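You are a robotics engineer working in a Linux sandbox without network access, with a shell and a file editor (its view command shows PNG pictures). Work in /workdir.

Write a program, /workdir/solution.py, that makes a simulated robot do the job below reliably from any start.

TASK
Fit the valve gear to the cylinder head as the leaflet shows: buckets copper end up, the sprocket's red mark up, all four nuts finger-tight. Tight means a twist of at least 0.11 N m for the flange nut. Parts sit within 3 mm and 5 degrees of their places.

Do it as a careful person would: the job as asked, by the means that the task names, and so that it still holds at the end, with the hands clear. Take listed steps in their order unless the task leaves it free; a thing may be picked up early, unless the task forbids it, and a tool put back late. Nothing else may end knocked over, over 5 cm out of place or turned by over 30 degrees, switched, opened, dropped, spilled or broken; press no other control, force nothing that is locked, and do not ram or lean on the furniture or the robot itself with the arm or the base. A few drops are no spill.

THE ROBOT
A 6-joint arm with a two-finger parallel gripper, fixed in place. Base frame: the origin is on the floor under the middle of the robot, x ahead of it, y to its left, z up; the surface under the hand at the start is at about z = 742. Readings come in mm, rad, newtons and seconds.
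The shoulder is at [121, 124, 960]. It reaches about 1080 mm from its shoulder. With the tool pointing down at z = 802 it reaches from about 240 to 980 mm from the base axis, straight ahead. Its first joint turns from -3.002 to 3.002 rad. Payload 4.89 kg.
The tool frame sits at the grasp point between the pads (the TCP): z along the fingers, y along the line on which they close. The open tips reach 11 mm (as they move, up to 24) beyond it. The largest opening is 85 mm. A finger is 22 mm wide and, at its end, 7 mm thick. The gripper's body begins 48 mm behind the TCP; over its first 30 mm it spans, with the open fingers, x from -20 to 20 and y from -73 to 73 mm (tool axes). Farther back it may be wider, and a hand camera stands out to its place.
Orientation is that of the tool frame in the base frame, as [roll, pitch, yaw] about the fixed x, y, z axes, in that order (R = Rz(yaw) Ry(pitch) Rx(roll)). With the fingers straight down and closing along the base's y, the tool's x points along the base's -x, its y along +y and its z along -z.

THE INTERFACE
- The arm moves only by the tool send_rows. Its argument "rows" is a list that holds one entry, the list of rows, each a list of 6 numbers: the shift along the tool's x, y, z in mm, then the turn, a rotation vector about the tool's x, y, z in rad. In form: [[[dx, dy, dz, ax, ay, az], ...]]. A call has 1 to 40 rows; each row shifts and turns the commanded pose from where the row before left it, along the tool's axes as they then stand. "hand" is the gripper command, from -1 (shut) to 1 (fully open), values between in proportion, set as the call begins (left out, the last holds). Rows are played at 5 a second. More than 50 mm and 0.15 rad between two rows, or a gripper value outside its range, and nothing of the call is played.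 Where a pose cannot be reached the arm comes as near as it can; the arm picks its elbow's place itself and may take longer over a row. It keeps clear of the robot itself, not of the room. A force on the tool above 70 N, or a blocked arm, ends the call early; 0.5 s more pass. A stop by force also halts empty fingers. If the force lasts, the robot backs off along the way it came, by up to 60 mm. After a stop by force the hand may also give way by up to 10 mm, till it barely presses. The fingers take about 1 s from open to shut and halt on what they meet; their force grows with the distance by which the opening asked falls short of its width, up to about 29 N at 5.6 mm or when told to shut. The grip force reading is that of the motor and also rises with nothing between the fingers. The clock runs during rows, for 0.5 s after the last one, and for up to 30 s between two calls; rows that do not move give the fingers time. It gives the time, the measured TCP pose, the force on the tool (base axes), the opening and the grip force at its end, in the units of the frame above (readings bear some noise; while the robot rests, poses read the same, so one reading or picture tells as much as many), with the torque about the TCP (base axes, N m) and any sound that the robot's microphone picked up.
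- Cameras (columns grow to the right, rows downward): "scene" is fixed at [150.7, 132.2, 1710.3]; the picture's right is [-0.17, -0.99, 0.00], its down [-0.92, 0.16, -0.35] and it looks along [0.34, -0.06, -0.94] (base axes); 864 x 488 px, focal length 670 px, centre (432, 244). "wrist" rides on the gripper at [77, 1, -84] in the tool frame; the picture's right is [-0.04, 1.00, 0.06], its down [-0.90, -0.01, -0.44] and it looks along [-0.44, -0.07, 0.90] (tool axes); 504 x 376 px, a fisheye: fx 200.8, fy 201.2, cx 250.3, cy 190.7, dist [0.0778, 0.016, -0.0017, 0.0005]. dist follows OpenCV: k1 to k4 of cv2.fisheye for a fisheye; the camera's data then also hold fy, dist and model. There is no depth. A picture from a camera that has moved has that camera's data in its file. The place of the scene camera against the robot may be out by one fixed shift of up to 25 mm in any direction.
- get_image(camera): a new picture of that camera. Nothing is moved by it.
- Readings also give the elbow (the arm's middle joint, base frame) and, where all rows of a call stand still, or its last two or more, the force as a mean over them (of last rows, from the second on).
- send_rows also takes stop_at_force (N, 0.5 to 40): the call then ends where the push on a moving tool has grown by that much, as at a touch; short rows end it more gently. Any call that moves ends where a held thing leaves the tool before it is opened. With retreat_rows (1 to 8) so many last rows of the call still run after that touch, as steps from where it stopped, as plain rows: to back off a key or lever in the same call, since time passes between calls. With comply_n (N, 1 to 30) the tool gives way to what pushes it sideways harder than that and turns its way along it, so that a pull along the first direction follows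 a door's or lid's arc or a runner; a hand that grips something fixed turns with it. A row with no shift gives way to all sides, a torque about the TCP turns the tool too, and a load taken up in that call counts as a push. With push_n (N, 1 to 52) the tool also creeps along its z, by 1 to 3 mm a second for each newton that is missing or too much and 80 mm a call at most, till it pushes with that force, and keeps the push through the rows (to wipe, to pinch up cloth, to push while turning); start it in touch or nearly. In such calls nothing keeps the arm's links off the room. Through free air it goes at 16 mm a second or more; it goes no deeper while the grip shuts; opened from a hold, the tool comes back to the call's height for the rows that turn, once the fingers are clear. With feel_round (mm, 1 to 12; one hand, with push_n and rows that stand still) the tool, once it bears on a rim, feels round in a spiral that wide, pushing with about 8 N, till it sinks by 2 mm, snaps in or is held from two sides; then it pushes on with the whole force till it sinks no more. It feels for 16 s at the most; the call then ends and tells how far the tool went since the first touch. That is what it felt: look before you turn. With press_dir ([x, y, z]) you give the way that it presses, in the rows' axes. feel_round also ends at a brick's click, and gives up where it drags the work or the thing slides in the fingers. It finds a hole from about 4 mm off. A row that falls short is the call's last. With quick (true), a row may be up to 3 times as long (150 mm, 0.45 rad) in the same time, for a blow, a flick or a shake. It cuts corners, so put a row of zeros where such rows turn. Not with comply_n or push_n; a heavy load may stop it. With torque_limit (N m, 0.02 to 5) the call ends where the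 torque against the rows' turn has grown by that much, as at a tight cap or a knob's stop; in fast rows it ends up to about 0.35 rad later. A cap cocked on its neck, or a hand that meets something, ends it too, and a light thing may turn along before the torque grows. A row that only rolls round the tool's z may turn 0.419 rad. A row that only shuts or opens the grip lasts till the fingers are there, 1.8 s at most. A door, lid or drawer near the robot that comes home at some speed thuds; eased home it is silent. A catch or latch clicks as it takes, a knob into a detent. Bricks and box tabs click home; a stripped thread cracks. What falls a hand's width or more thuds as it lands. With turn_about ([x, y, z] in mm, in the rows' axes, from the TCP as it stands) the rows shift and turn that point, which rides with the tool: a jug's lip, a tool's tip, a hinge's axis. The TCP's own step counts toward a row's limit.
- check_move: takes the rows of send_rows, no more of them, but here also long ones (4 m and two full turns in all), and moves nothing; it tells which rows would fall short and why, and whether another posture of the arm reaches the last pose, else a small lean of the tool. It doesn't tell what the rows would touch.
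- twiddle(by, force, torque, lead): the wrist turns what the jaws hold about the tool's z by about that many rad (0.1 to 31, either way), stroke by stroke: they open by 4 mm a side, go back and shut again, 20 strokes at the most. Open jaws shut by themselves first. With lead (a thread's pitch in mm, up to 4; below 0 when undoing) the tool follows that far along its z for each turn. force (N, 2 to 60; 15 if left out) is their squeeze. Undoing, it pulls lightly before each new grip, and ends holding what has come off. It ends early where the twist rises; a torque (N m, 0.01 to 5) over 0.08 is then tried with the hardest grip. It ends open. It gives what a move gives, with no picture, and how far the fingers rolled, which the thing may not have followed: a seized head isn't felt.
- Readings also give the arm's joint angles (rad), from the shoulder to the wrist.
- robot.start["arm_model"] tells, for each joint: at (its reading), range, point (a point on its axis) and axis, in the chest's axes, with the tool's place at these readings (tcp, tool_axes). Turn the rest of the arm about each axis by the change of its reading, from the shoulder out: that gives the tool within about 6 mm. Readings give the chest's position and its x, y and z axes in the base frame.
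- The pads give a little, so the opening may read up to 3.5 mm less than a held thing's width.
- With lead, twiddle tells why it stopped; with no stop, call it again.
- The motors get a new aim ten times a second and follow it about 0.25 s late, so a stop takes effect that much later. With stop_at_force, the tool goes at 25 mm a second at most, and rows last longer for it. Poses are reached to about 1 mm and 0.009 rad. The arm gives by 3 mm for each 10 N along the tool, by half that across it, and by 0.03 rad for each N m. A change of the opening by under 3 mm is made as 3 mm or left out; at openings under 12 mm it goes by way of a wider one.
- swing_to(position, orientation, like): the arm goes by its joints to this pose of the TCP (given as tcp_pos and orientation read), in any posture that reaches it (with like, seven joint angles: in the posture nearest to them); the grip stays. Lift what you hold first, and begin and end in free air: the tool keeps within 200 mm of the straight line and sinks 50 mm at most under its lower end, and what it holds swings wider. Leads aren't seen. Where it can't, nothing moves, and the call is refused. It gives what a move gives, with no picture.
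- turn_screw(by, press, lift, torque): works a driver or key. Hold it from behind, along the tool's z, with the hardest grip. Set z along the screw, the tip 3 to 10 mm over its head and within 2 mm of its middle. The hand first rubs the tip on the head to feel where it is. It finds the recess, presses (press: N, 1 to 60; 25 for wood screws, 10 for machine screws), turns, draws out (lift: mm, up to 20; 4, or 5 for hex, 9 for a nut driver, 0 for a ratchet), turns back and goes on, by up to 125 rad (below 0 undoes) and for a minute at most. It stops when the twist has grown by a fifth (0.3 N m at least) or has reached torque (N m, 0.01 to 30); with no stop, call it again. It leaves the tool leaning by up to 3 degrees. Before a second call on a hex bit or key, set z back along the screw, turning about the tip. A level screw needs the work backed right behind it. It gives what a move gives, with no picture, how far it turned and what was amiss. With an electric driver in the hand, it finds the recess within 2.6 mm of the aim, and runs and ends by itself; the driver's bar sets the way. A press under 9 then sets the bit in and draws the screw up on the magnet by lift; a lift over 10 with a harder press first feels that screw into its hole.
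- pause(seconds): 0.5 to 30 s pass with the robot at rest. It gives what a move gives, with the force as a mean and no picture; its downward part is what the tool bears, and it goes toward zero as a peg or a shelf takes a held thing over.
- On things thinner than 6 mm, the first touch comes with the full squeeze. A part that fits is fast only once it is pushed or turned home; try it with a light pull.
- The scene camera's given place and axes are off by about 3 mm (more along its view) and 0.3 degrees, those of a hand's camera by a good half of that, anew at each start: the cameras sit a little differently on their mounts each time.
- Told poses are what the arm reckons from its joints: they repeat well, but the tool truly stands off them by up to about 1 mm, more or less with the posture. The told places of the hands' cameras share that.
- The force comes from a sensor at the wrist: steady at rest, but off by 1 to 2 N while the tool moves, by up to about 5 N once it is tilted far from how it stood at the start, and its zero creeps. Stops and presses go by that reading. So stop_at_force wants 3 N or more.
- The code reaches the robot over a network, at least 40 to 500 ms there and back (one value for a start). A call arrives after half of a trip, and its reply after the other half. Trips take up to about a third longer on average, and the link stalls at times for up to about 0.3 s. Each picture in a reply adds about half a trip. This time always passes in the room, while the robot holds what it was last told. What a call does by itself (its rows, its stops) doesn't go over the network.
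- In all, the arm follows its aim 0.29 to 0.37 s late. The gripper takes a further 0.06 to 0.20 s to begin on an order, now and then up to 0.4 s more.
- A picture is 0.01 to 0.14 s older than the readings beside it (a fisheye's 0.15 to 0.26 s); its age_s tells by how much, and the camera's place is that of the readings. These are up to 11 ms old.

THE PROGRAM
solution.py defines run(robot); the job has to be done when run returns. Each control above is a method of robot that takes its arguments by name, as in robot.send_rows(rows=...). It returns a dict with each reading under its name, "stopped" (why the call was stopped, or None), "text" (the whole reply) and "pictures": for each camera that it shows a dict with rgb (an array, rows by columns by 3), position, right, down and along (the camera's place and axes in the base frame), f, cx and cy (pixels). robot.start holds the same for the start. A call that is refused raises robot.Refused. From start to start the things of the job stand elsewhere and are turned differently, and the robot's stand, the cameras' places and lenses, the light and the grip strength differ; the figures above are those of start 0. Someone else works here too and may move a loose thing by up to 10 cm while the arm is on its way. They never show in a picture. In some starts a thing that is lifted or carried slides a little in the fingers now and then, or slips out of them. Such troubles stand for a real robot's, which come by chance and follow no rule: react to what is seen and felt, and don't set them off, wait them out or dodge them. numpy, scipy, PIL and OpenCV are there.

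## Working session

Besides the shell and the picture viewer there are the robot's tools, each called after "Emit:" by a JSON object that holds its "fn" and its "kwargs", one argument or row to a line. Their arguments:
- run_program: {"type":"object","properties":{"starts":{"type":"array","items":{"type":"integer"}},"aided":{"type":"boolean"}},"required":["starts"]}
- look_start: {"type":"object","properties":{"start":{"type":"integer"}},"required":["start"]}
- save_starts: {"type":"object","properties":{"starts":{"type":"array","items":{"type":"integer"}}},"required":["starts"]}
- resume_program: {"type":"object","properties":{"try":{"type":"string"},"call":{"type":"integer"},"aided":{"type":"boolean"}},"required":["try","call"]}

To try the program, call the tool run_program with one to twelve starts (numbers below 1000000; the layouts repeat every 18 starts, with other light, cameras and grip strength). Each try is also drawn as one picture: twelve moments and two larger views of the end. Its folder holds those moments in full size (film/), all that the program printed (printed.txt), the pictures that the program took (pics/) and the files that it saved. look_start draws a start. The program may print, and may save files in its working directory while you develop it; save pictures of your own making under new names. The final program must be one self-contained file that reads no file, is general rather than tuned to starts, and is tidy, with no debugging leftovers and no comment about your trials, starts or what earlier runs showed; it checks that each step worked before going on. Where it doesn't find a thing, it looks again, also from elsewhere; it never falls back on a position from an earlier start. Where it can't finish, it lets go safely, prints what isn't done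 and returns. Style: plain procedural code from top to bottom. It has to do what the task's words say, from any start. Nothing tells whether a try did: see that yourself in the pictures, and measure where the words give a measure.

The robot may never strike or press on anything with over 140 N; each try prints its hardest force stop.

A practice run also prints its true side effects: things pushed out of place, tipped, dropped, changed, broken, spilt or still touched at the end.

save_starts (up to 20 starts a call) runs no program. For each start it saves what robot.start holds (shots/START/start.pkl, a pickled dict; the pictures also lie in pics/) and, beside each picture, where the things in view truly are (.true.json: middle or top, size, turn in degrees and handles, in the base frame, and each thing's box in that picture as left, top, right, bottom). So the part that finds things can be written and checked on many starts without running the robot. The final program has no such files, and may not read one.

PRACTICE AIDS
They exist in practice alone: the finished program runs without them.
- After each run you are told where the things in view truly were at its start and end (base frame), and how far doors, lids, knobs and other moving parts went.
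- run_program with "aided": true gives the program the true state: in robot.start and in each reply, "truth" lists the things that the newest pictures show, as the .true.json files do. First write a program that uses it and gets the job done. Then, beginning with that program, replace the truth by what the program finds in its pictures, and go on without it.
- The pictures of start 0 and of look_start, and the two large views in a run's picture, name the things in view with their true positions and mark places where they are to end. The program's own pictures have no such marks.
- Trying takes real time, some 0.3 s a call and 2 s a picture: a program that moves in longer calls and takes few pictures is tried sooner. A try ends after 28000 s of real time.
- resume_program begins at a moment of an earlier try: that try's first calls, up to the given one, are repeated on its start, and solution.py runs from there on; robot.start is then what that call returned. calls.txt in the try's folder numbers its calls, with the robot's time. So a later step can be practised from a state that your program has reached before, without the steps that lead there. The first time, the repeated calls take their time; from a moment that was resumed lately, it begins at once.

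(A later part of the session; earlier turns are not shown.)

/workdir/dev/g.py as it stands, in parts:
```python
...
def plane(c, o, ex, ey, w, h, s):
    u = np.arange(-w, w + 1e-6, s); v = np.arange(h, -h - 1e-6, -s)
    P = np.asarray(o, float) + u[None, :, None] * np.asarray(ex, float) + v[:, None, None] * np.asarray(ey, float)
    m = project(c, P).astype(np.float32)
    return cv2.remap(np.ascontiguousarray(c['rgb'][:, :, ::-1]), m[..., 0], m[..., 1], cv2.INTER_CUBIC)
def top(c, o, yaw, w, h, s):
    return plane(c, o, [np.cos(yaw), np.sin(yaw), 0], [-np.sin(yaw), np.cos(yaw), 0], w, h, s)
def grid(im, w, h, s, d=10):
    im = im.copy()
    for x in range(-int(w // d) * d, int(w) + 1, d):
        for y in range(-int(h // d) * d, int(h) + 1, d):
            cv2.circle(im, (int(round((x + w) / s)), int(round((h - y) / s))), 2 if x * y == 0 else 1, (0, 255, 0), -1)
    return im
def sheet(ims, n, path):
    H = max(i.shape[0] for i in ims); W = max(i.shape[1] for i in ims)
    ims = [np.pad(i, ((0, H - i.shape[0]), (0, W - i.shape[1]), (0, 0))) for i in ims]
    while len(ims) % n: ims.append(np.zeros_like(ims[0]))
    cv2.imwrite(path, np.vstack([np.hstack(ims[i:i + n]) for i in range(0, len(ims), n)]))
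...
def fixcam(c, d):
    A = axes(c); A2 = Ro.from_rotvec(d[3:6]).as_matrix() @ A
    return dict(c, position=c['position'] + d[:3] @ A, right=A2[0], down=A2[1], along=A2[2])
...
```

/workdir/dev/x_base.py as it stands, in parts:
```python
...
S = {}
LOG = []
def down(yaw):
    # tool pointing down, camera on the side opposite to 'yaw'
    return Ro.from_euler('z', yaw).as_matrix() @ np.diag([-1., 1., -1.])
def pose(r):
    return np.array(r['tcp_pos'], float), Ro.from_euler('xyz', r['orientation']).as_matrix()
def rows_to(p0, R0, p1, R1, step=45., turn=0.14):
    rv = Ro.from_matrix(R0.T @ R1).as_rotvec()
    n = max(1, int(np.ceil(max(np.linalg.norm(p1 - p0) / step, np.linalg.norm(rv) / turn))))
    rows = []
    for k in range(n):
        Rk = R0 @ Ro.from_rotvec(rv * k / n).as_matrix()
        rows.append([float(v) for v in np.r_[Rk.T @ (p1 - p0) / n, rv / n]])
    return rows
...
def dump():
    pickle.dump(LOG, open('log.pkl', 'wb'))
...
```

View /workdir/v/a.png

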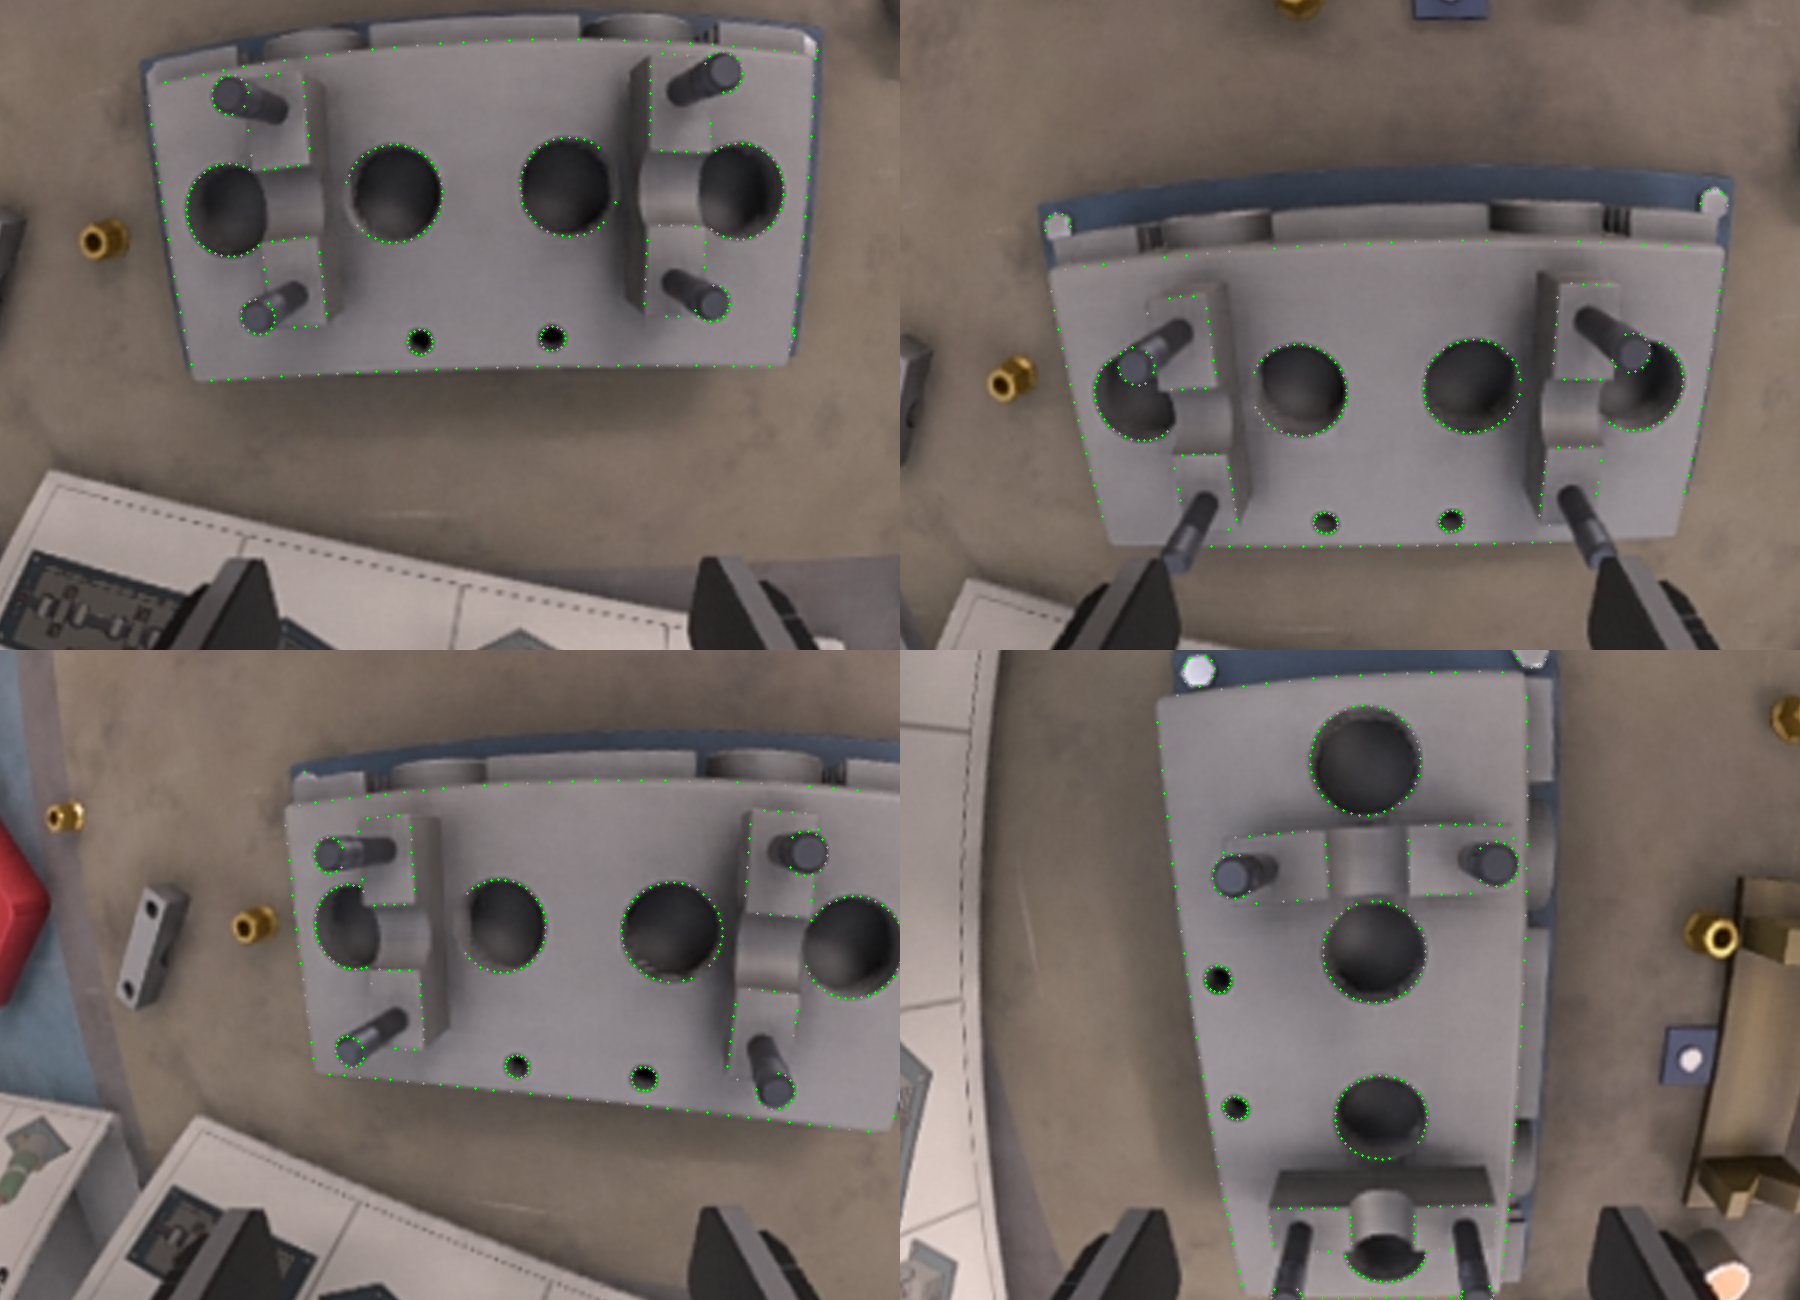

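```bash
cd /workdir; cat > dev/x3.py <<'EOF'
def goc(robot, p, R, step=45., still=0, tag=None, **kw):
    p0, R0 = S['cmd']
    p = np.array(p, float)
    rows = rows_to(p0, R0, p, R, step) + [[0.] * 6] * still
    for i in range(0, len(rows), 40):
        r = robot.send_rows(rows=[rows[i:i + 40]], **kw)
        S['r'] = r
        if r['stopped']: break
    q, Q = pose(r)
    S['cmd'] = (p, R)
    if r['stopped']:
        d = p - p0
        S['cmd'] = (p0 + d * (d @ (q - p0)) / max(d @ d, 1e-9), R)
    if 'push_n' in kw: S['cmd'] = (q, R)
    if tag is not None or r['stopped']:
        print(tag, np.round(p, 1), 'err', np.round(q - p, 2), 't', r['t'], 'F', r['ft_force'], 'M', r['moment'], 'gap', r['finger_gap'], r['gripper_force'], r['text'].split('t: ')[0][:230].strip())
    return r
def grip(robot, gap):
    r = robot.send_rows(rows=[[[0] * 6]], hand=gap / 42.5 - 1); S['r'] = r
    print('grip', gap, r['finger_gap'], r['gripper_force'], r['ft_force'], r['stopped'] or '')
def shot(robot, tag):
    r = robot.get_image(camera='wrist'); r['pose'] = S['r']; LOG.append((tag, r)); return r
def tell(r, name):
    print([(t['centre'], t['yaw'], t['tilt']) for t in r['truth'] if t['name'] == name])
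def run(robot):
    S['r'] = robot.start
    S['cmd'] = pose(robot.start)
    O = np.array([501.47, 67.19, 794.]); hy = np.radians(-84.26); H = Ro.from_euler('z', hy).as_matrix(); T = 742
    R = down(hy + np.pi / 2)
    def around(p, z, tag, yaws=(0, 1.2, -1.2), backs=(10, 60)):
        for dy in yaws:
            Q = down(hy + np.pi / 2 + dy)
            for b in backs:
                goc(robot, np.array([p[0], p[1], z]) - Q[:, 0] * b, Q, still=1); shot(robot, tag)
    for k, (b, x) in enumerate(zip(([509, 284], [339, 176], [642, 319], [405, 224]), (-75, -25, 25, 75))):
        goc(robot, [b[0], b[1], 910], R, hand=44 / 42.5 - 1)
        if k == 0: around(b, 810, 'bucket')
        Q = R
        goc(robot, [b[0], b[1], 810], Q)
        goc(robot, [b[0], b[1], T + 24 + 15], Q, step=10, tag='pick')
        grip(robot, 0)
        goc(robot, [b[0], b[1], 910], Q); shot(robot, 'hbucket')
        p = O + H @ [x, 0, 0]
        goc(robot, [p[0], p[1], 910], R)
        goc(robot, p + [0, 0, 39 + 5], R, tag='above'); shot(robot, 'abucket')
        goc(robot, p + [0, 0, 25], R, step=2, stop_at_force=5, tag='insert')
        grip(robot, 36)
        goc(robot, [p[0], p[1], 910], R); r = shot(robot, 'dbucket')
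    tell(r, 'tappet bucket')
    b = [337, 257]
    goc(robot, [b[0], b[1], 930], R, hand=30 / 42.5 - 1)
    around(b, 845, 'pipe')
    goc(robot, [b[0], b[1], 845], R)
    goc(robot, [b[0], b[1], 804 - 14 + 24], R, step=10, tag='pick')
    grip(robot, 0)
    goc(robot, [b[0], b[1], 804 - 14 + 24 + 4], R, step=2, tag='pull')
    goc(robot, [b[0], b[1], 850], R, step=5, tag='pull')
    goc(robot, [b[0], b[1], 930], R); shot(robot, 'hpipe')
    p = O + H @ [0, 44, 0]
    goc(robot, [p[0], p[1], 930], R)
    goc(robot, p + [0, 0, 68 + 5], R, tag='above'); tell(shot(robot, 'apipe'), 'oil pipe')
    goc(robot, p + [0, 0, 30], R, step=2, stop_at_force=5, tag='insert'); tell(shot(robot, 'apipe'), 'oil pipe')
    goc(robot, p + [0, 0, 30], R, step=1, stop_at_force=15, tag='insert'); tell(shot(robot, 'apipe'), 'oil pipe')
    grip(robot, 26)
    goc(robot, [p[0], p[1], 910], R); tell(shot(robot, 'dpipe'), 'oil pipe')
    b = np.array([260, 168.]); a = np.radians(-79); u = np.array([np.cos(a), np.sin(a)])
    goc(robot, [b[0] + 40, b[1], 910], R, hand=1)
    for s in (-50, 0, 50, 95):
        around(b + u * s, 845, 'cam', yaws=(0,), backs=(75,))
    around(b + u * 97, 830, 'cam', yaws=(1.57,), backs=(0, 70))
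    goc(robot, [b[0] + 40, b[1], 910], R, hand=1)
    dump()
EOF
cat dev/x_base.py dev/x3.py > solution.py
```

```text
(no output)
```

Emit:
{"fn": "run_program", "kwargs": {
  "starts": [0],
  "aided": true
}}

```text
start 0: the program ran to its end; ended at 152 s after 108 calls; force stops 0; side effects: none; picture: runs/005_start0/film.png
truly, at the start (base frame, mm): tappet bucket middle [509.0, 284.0, 755.0], turned -87.0 degrees; tappet bucket middle [339.0, 176.0, 755.0], turned 149.0 degrees; tappet bucket middle [642.0, 319.0, 755.0], turned 133.0 degrees; tappet bucket middle [405.0, 224.0, 755.0], turned -165.0 degrees; camshaft middle [260.0, 168.0, 761.0], turned -79.0 degrees; bearing cap middle [342.0, -166.0, 751.0], turned 178.0 degrees; bearing cap middle [533.0, -149.0, 751.0], turned -120.0 degrees; oil pipe middle [337.0, 257.0, 775.0], turned -84.0 degrees; flange nut middle [464.0, -211.0, 749.0], turned -178.0 degrees; flange nut middle [382.0, 32.0, 749.0], turned 95.0 degrees; flange nut middle [519.0, -83.0, 749.0], turned 90.0 degrees; flange nut middle [360.0, -50.0, 749.0], turned 104.0 degrees; valve gear leaflet middle [758.0, 54.0, 875.0], turned -100.0 degrees; scrap tray middle [497.0, -323.0, 757.0], turned -48.0 degrees; filter cover middle [366.0, -365.0, 777.0], turned -105.0 degrees
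truly, at the end (base frame, mm): tappet bucket middle [493.0, 142.0, 789.0], turned -93.0 degrees; tappet bucket middle [497.0, 90.0, 802.0], turned 149.0 degrees; tappet bucket middle [504.0, 42.0, 789.0], turned 129.0 degrees; tappet bucket middle [504.0, -7.0, 802.0], turned -168.0 degrees; camshaft middle [260.0, 168.0, 761.0], turned -79.0 degrees; bearing cap middle [342.0, -166.0, 751.0], turned 178.0 degrees; bearing cap middle [533.0, -149.0, 751.0], turned -120.0 degrees; oil pipe middle [545.0, 71.0, 809.0], turned -84.0 degrees; flange nut middle [464.0, -211.0, 749.0], turned -178.0 degrees; flange nut middle [382.0, 32.0, 749.0], turned 95.0 degrees; flange nut middle [519.0, -83.0, 749.0], turned 90.0 degrees; flange nut middle [360.0, -50.0, 749.0], turned 104.0 degrees; large yellow gear middle [428.0, 395.0, 749.0], turned -53.0 degrees; large red gear middle [313.0, 448.0, 749.0], turned -143.0 degrees; pillar nut middle [523.0, 446.0, 749.0], turned -48.0 degrees; chain sprocket middle [439.0, 507.0, 749.0], turned -59.0 degrees
.9 [0.0, 1.0, 0.4] 
above [494.  141.8 838. ] err [-0.57  0.49  1.3 ] t 30.4 F [-0.6, 2.4, 1.5] M [-0.04, 0.05, -0.02] gap 25.7 28.6 
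insert [494.  141.8 819. ] err [-0.77  2.19 13.6 ] t 32.7 F [0.9, 2.9, 2.1] M [0.07, 0.0, -0.01] gap 25.7 28.7 
grip 36 37.0 0.1 [0.0, 4.2, -1.1] 
pick [339. 176. 781.] err [-0.5 -0.1  0.2] t 40.9 F [-0.1, 0.2, 1.3] M [-0.03, -0.01, 0.02] gap 44.6 0.1 
grip 0 25.7 28.5 [-0.3, 0.4, 1.4] 
above [499.   92.1 838. ] err [-0.67 -1.26  1.  ] t 47.9 F [0.0, -2.2, 1.8] M [-0.18, 0.05, 0.05] gap 25.7 28.4 
insert [499.   92.1 819. ] err [ 0.43 -1.76 14.1 ] t 50.2 F [-1.1, -2.3, 1.3] M [-0.17, -0.06, 0.04] gap 25.7 28.9 
grip 36 37.0 0.1 [1.3, -2.8, -0.9] 
pick [642. 319. 781.] err [-0.5 -0.1  0.2] t 58.8 F [0.1, 0.6, 0.8] M [-0.09, 0.02, 0.02] gap 44.6 0.0 
grip 0 25.7 29.4 [-0.5, 1.0, 0.8] 
above [504.   42.3 838. ] err [-0.67 -0.62  2.  ] t 66.2 F [-1.8, 1.5, 4.9] M [-0.14, 0.01, 0.0] gap 25.7 28.8 
insert [504.   42.3 819. ] err [-0.67 -0.62 21.  ] t 68.0 F [-1.0, 1.1, 2.1] M [-0.18, 0.01, 0.01] gap 25.7 28.4 
grip 36 36.3 0.1 [-0.7, 0.6, 0.6] 
pick [405. 224. 781.] err [-0.8 -1.3 -0.2] t 76.4 F [0.5, 0.2, 0.2] M [-0.01, 0.07, 0.02] gap 44.6 0.2 
grip 0 25.7 28.4 [0.1, 0.3, 0.6] 
above [509.   -7.4 838. ] err [-0.77 -1.37  1.3 ] t 83.5 F [-2.3, -0.3, 5.6] M [-0.05, 0.01, 0.06] gap 25.7 28.4 
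insert [509.   -7.4 819. ] err [-0.07 -2.07 17.2 ] t 85.4 F [-0.9, -1.9, 1.2] M [-0.17, 0.01, 0.01] gap 25.7 28.7 
grip 36 37.0 0.1 [-0.3, -2.0, -1.8] 
[([493.0, 142.0, 789.0], -93.0, 0), ([497.0, 90.0, 802.0], 149.0, 19), ([504.0, 42.0, 789.0], 129.0, 0), ([504.0, -7.0, 802.0], -168.0, 32)]
pick [337. 257. 814.] err [-0.3 -1.1  1.9] t 112.9 F [0.0, 1.3, 6.5] M [0.0, 0.02, 0.0] gap 40.3 0.9 
grip 0 22.1 27.1 [-0.9, 4.3, 23.5] 
pull [337. 257. 818.] err [1.2 0.1 4.1] t 115.6 F [0.5, 4.0, 12.0] M [0.14, -0.08, 0.0] gap 22.1 28.1 
pull [337. 257. 850.] err [-0.5 -1.4  0.1] t 118.0 F [-0.4, 0.7, -0.8] M [-0.09, -0.04, -0.01] gap 22.1 27.9 
above [545.2  71.6 867. ] err [-0.55 -0.49  0.1 ] t 123.6 F [-0.9, 1.8, -0.2] M [-0.15, -0.09, 0.0] gap 22.1 27.8 
[([545.0, 71.0, 819.0], -84.0, 1)]
insert [545.2  71.6 824. ] err [-0.25 -0.39 32.6 ] t 126.5 F [-0.1, 0.6, 1.0] M [-0.01, 0.01, 0.03] gap 22.1 28.0 
[([545.0, 71.0, 809.0], -84.0, 1)]
insert [545.2  71.6 824. ] err [-0.25 -0.49 32.6 ] t 129.2 F [0.5, 0.9, 1.4] M [0.0, 0.01, 0.01] gap 22.1 28.3 
[([545.0, 71.0, 809.0], -84.0, 1)]
grip 26 26.1 0.0 [-0.4, 0.9, 0.9] 
[([545.0, 71.0, 809.0], -84.0, 0)]
```

```bash
cd /workdir; head -3 runs/005_start0/printed.txt; cat > dev/t1.py <<'EOF'
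from g import *
L=pickle.load(open('runs/005_start0/log.pkl','rb'))
ims=[]
for t,r in L:
    if t in('hbucket','abucket','dbucket','hpipe','apipe','dpipe'):
        ims.append(cv2.resize(r['pictures']['wrist']['rgb'][110:330,130:380,::-1],None,fx=2,fy=2,interpolation=cv2.INTER_CUBIC))
sheet([ims[i] for i in (0,1,3,4,6,7,10,11,12,13,14,16)],4,'v/a.png')
EOF
python3 dev/t1.py
```

```text
pick [509. 284. 781.] err [-0.3 -0.5 -0.1] t 23.5 F [0.5, 1.3, 0.3] M [-0.19, 0.07, 0.01] gap 43.6 0.0 
grip 0 26.1 28.9 [0.0, 1.0, 0.4] 
above [494.  141.8 838. ] err [-0.57  0.49  1.3 ] t 30.4 F [-0.6, 2.4, 1.5] M [-0.04, 0.05, -0.02] gap 25.7 28.6 
```

View /workdir/v/a.png

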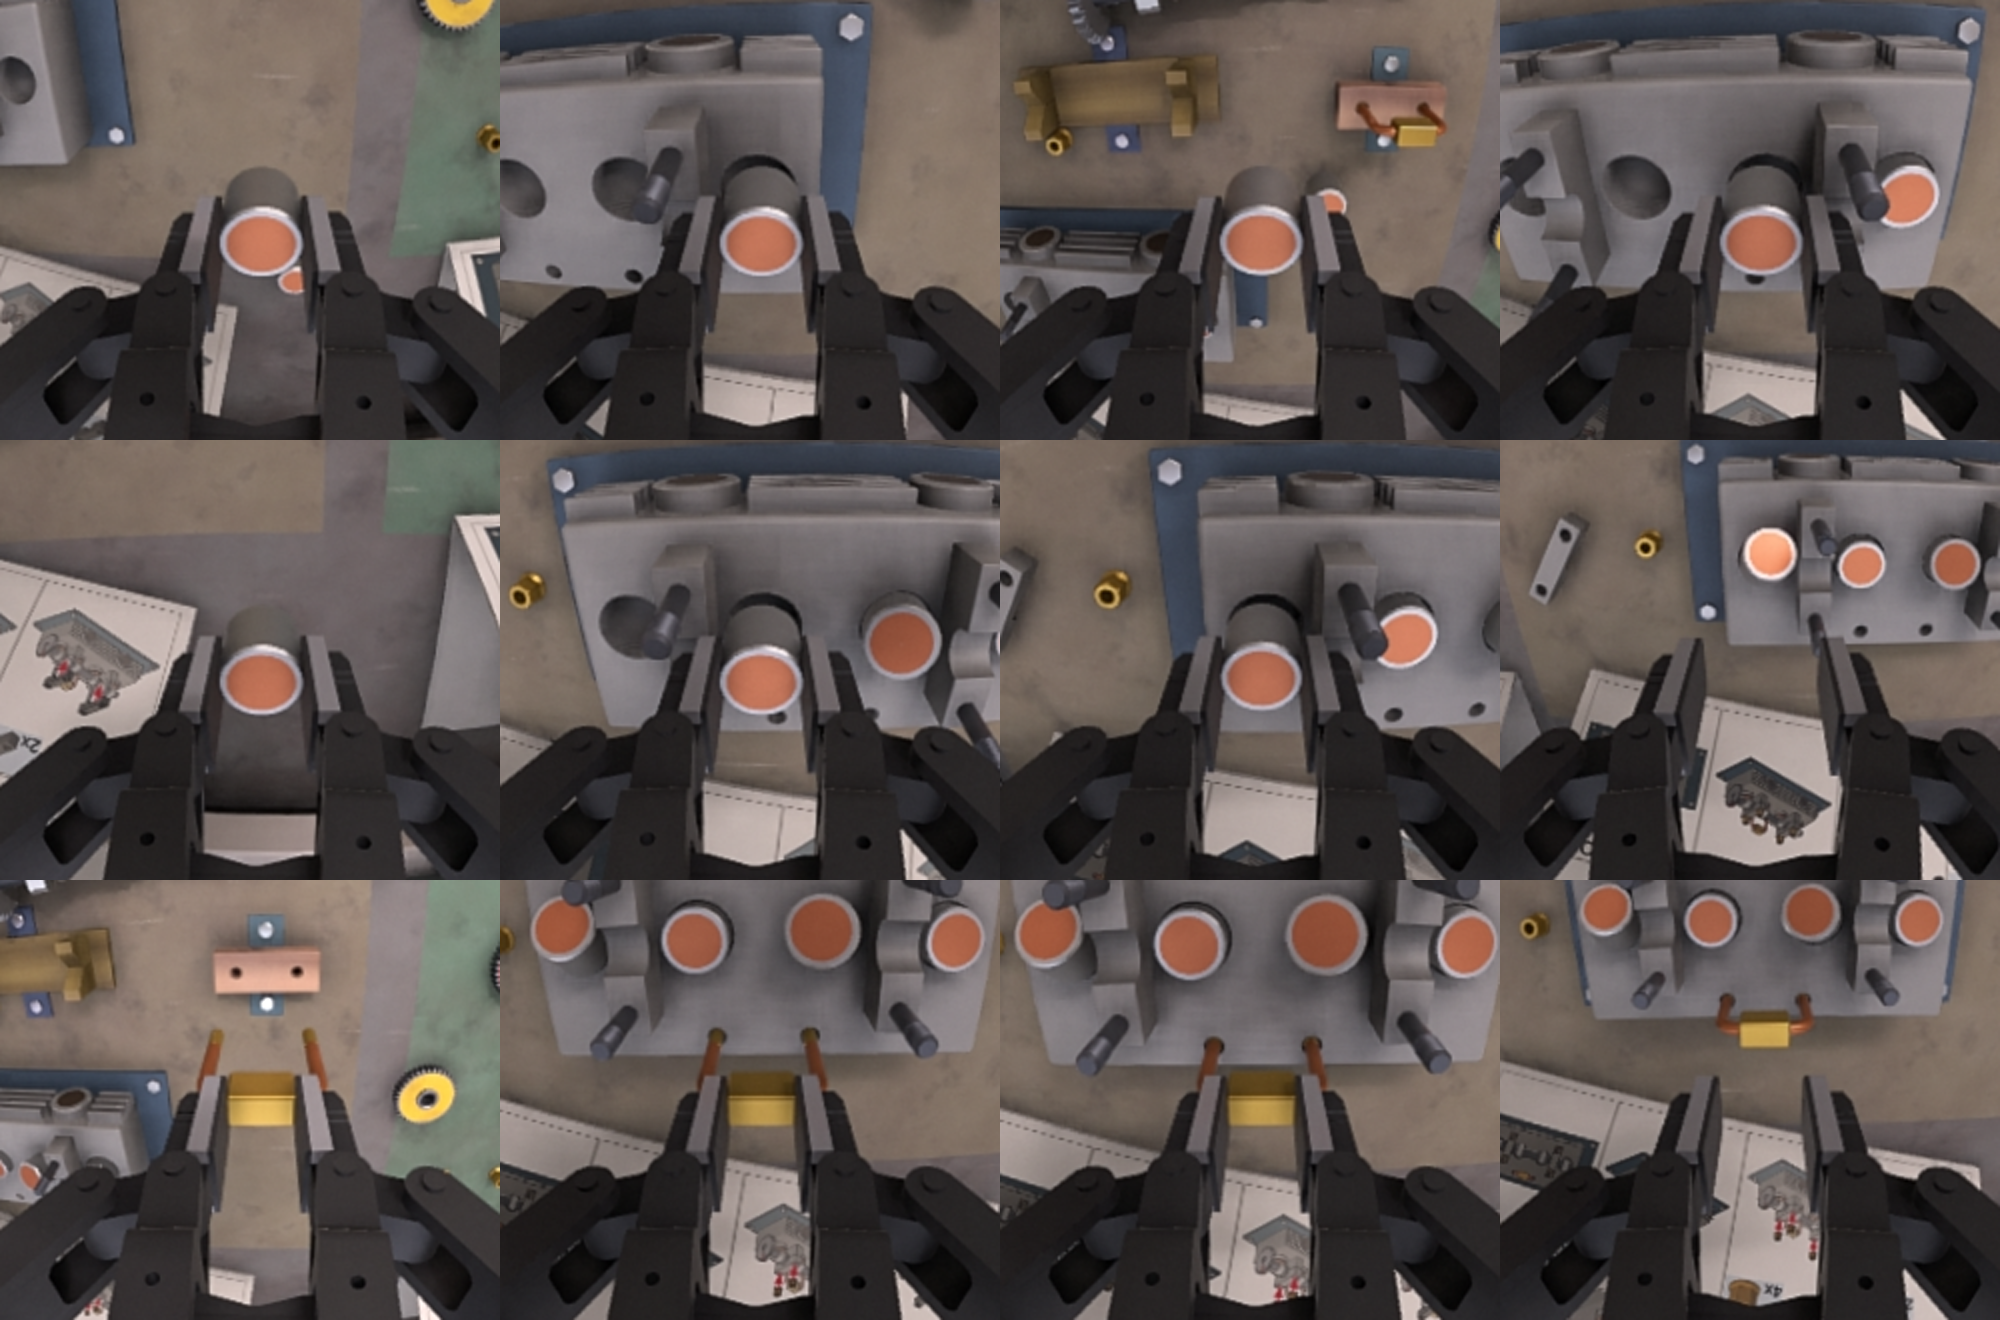

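```bash
cd /workdir; cat > dev/t1.py <<'EOF'
from g import *
L=pickle.load(open('runs/005_start0/log.pkl','rb')); d=np.load('dev/cal0.npy')
C=[fixcam(r['pictures']['wrist'],d) for t,r in L if t=='cam']
a=np.radians(-79); pt=np.radians(5.0)
ex=np.array([np.cos(a)*np.cos(pt),np.sin(a)*np.cos(pt),np.sin(pt)]); ey=np.array([-np.sin(a),np.cos(a),0]); o=np.array([260,168,761.])
ims=[grid(plane(c,o,ex,ey,115,32,.125),115,32,.125) for c in (C[0],C[2],C[3])]
sheet(ims,1,'v/a.png')
ez=np.cross(ex,ey)
ims=[grid(plane(c,o+ex*101.5,ey,ez,35,35,.125),35,35,.125) for c in (C[4],)]
ims+=[cv2.resize(c['rgb'][20:220,150:350,::-1],None,fx=2.8,fy=2.8,interpolation=cv2.INTER_CUBIC) for c in C[4:6]]
C=[fixcam(r['pictures']['wrist'],d) for t,r in L if t=='hpipe']
a=np.radians(-84.26);ex=np.array([np.cos(a),np.sin(a),0])
ims+=[grid(plane(C[0],[337,257,883],ex,[0,0,1],35,35,.125),35,35,.125)]
C=[fixcam(r['pictures']['wrist'],d) for t,r in L if t=='pipe']
ims+=[grid(plane(C[0],[337,257,775],ex,[0,0,1],35,35,.125),35,35,.125)]
ims+=[grid(top(C[1],[337,257,804],a,35,35,.125),35,35,.125)]
sheet(ims,3,'v/b.png')
EOF
python3 dev/t1.py
```

```text
(no output)
```

View /workdir/v/a.png

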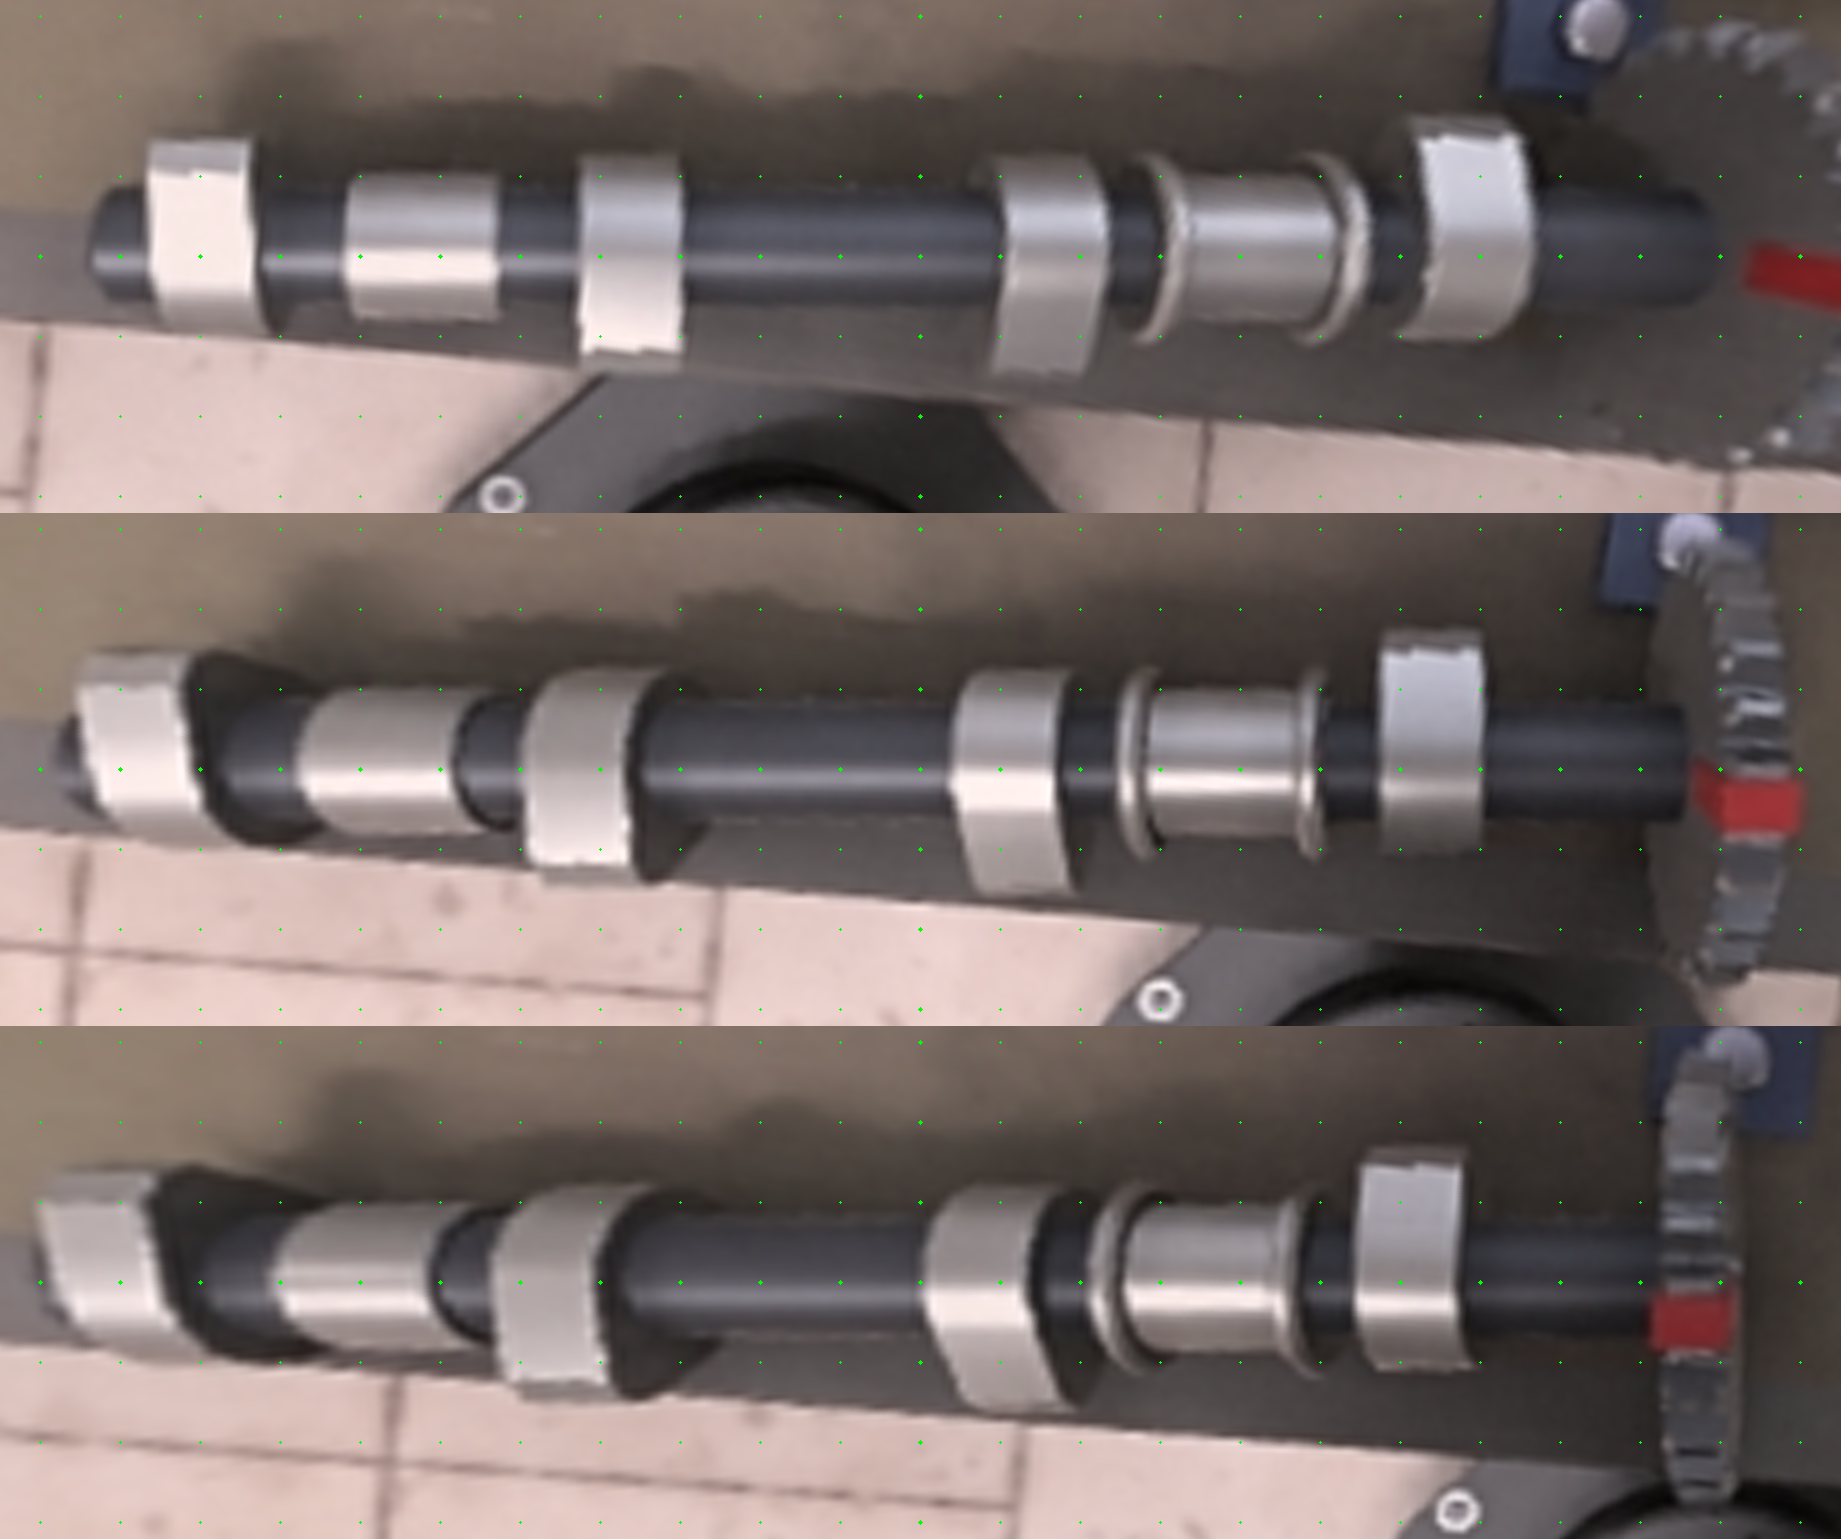

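View /workdir/v/b.png

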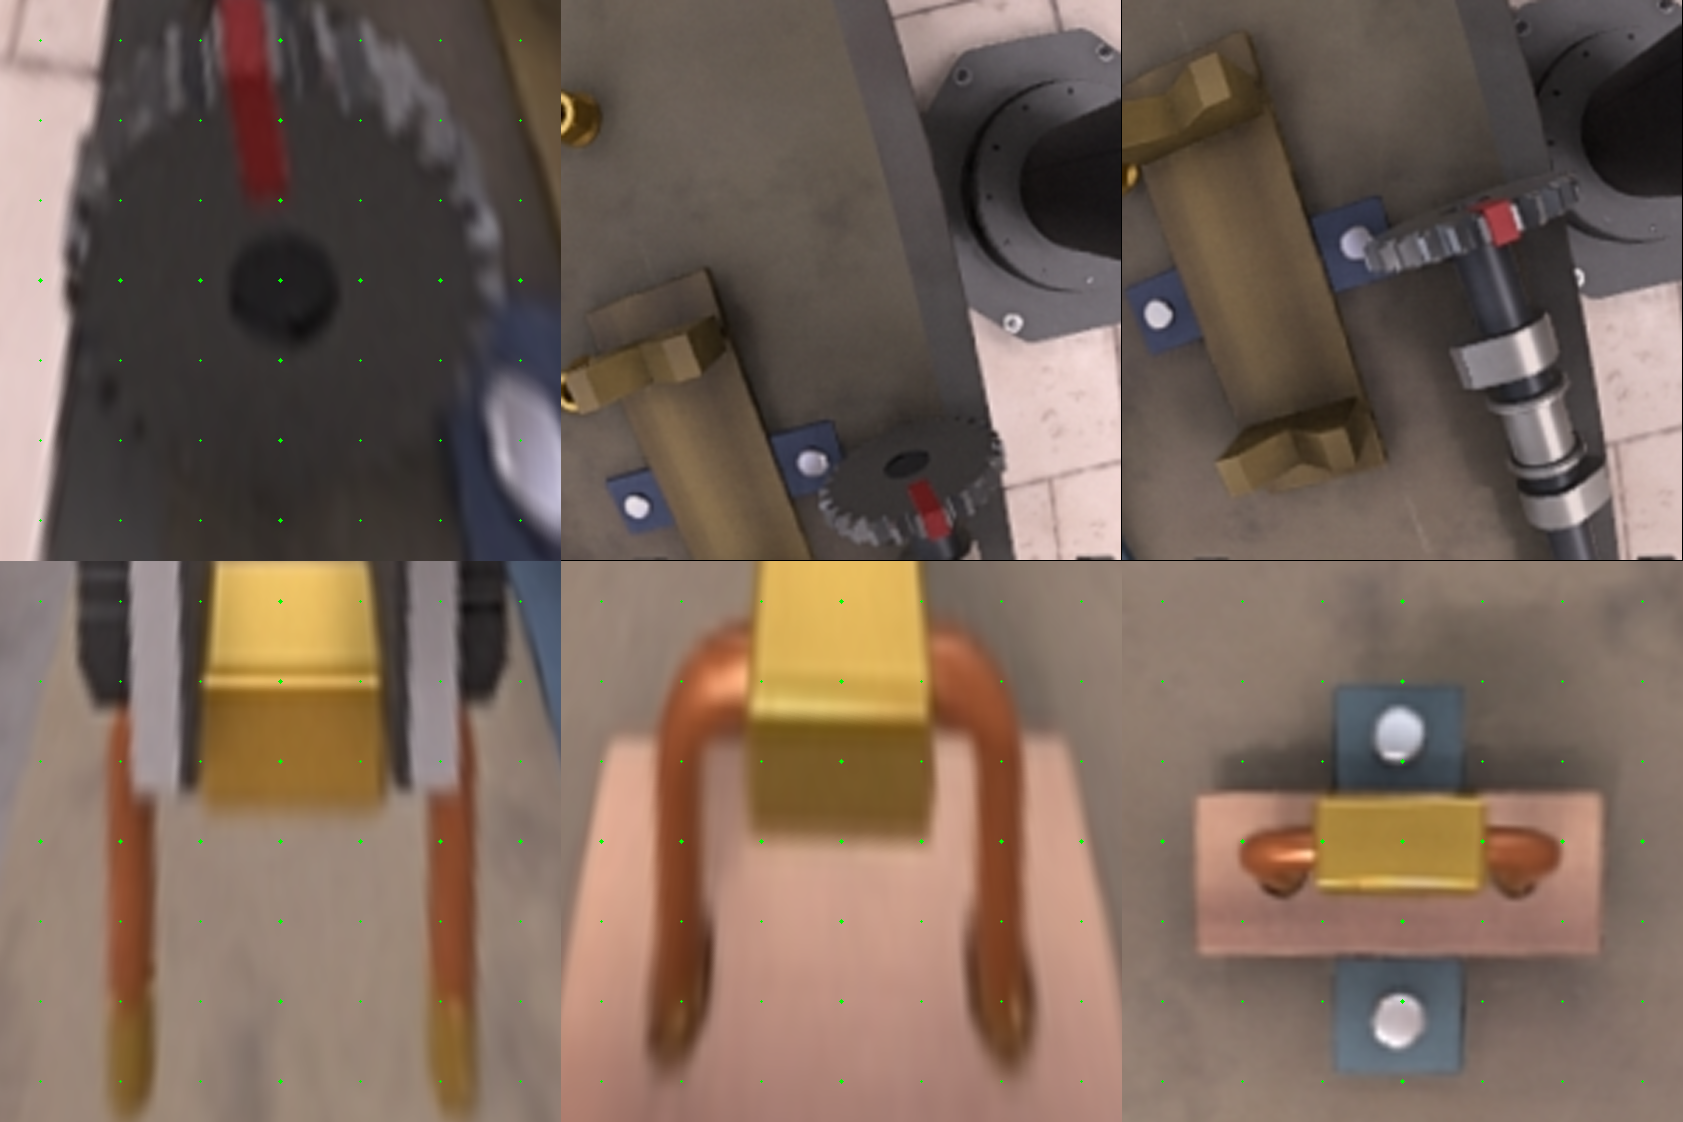

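```bash
cd /workdir; sed -n '1,/^def run/p' dev/x3.py | head -n -1 > dev/x_go.py; cat > dev/x4.py <<'EOF'
def run(robot):
    S['r'] = robot.start
    S['cmd'] = pose(robot.start)
    O = np.array([501.47, 67.19, 794.]); hy = np.radians(-84.26); H = Ro.from_euler('z', hy).as_matrix(); T = 742
    R = down(hy); R0 = down(hy + np.pi / 2)
    for k, (b, x) in enumerate(zip(([509, 284], [339, 176], [642, 319], [405, 224]), (-75, -25, 25, 75))):
        goc(robot, [b[0], b[1], 910], R, hand=44 / 42.5 - 1)
        goc(robot, [b[0], b[1], 810], R)
        goc(robot, [b[0], b[1], T + 24 + 15], R, step=10)
        grip(robot, 0)
        goc(robot, [b[0], b[1], 910], R)
        p = O + H @ [x, 0, 0]
        goc(robot, [p[0], p[1], 910], R)
        goc(robot, p + [0, 0, 39 + 5], R, tag='above'); shot(robot, 'abucket')
        goc(robot, p + [0, 0, 25.5], R, step=2, stop_at_force=5, tag='insert')
        grip(robot, 36)
        goc(robot, [p[0], p[1], 910], R)
    tell(shot(robot, 'dbucket'), 'tappet bucket')
    b = [335.8, 257]
    goc(robot, [b[0], b[1], 930], R, hand=30 / 42.5 - 1)
    goc(robot, [b[0], b[1], 845], R)
    goc(robot, [b[0], b[1], 804 - 14 + 24], R, step=10, tag='pick')
    grip(robot, 0)
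    goc(robot, [b[0], b[1], 850], R, step=5, tag='pull')
    goc(robot, [b[0], b[1], 930], R); shot(robot, 'hpipe')
    p = O + H @ [0, 44, 0]
    goc(robot, [p[0], p[1], 930], R)
    goc(robot, p + [0, 0, 68 + 5], R, tag='above'); tell(shot(robot, 'apipe'), 'oil pipe')
    goc(robot, p + [0, 0, 30], R, step=2, stop_at_force=8, tag='insert')
    grip(robot, 26)
    goc(robot, p + [0, 0, 75], R); grip(robot, 0)
    goc(robot, p + [0, 0, 50], R, step=1, stop_at_force=45, tag='press')
    goc(robot, [p[0], p[1], 910], R); tell(shot(robot, 'dpipe'), 'oil pipe')
    Rc = Ro.from_euler('xyz', [11, -5, -79], degrees=True).as_matrix(); c = np.array([260, 168, 761.]) + Rc @ [-11.5, 1, -1]
    G = np.diag([-1., 1, -1]); g = np.array([5, 0, 18.])
    p = c + Rc @ g
    goc(robot, [p[0], p[1], 910], Rc @ G, hand=36 / 42.5 - 1)
    goc(robot, p + Rc @ [0, 0, 35], Rc @ G); shot(robot, 'cam')
    goc(robot, p, Rc @ G, step=8, tag='pick')
    grip(robot, 0)
    goc(robot, [p[0], p[1], 930], Rc @ G, step=20, still=3, tag='lift'); tell(shot(robot, 'hcam'), 'camshaft')
    p = O + H @ (g + [0, 0, 22])
    goc(robot, [p[0], p[1], 930], R, step=30)
    goc(robot, p + [0, 0, 16], R, step=20, tag='above'); tell(shot(robot, 'acam'), 'camshaft')
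    goc(robot, p + [0, 0, -4], R, step=2, stop_at_force=8, tag='insert'); tell(shot(robot, 'acam'), 'camshaft')
    grip(robot, 26)
    goc(robot, [p[0], p[1], 910], R); tell(shot(robot, 'dcam'), 'camshaft')
    for b, a, x in (([342, -166], -2, -50), ([533, -149], 60, 50)):
        Q = down(np.radians(a - 90))
        goc(robot, [b[0], b[1], 910], Q, hand=36 / 42.5 - 1)
        goc(robot, [b[0], b[1], 800], Q); shot(robot, 'cap')
        goc(robot, [b[0], b[1], T + 24 + 8], Q, step=10, tag='pick')
        grip(robot, 0)
        goc(robot, [b[0], b[1], 910], Q); shot(robot, 'hcap')
        p = O + H @ [x, 0, 22 + 32]
        goc(robot, [p[0], p[1], 910], R0)
        goc(robot, p + [0, 0, 33], R0, tag='above'); tell(shot(robot, 'acap'), 'bearing cap')
        goc(robot, p + [0, 0, -3], R0, step=2, stop_at_force=6, tag='insert')
        grip(robot, 22)
        goc(robot, [p[0], p[1], 910], R0); tell(shot(robot, 'dcap'), 'bearing cap')
    for b, a, s in (([464, -211], 2, [-50, 24]), ([360, -50], -16, [-50, -24]), ([519, -83], 30, [50, 24])):
        Q = down(np.radians(a))
        goc(robot, [b[0], b[1], 910], Q, hand=28 / 42.5 - 1)
        goc(robot, [b[0], b[1], 795], Q); shot(robot, 'nut')
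        goc(robot, [b[0], b[1], T + 24 + 4.5], Q, step=10, tag='pick')
        grip(robot, 0)
        goc(robot, [b[0], b[1], 910], Q); shot(robot, 'hnut')
        p = O + H @ [s[0], s[1], 50 + 28.5]
        goc(robot, [p[0], p[1], 910], R0)
        goc(robot, p + [0, 0, 4], R0, tag='above'); tell(shot(robot, 'anut'), 'flange nut')
        goc(robot, p + [0, 0, -10], R0, step=1, stop_at_force=4, tag='insert'); tell(shot(robot, 'anut'), 'flange nut')
        for i in range(4):
            r = robot.twiddle(by=25, force=15, torque=0.16, lead=1.25); S['r'] = r; S['cmd'] = pose(r)
            print(r['text'].split('ft_force')[0], r['finger_gap'], r['text'].split('chest axes')[1][55:]); tell(shot(robot, 'tnut'), 'flange nut')
            if 'twist' in r['text'] or 'tight' in r['text']: break
        goc(robot, [p[0], p[1], 910], S['cmd'][1]); tell(shot(robot, 'dnut'), 'flange nut')
    dump()
EOF
cat dev/x_base.py dev/x_go.py dev/x4.py > solution.py
```

```text
(no output)
```

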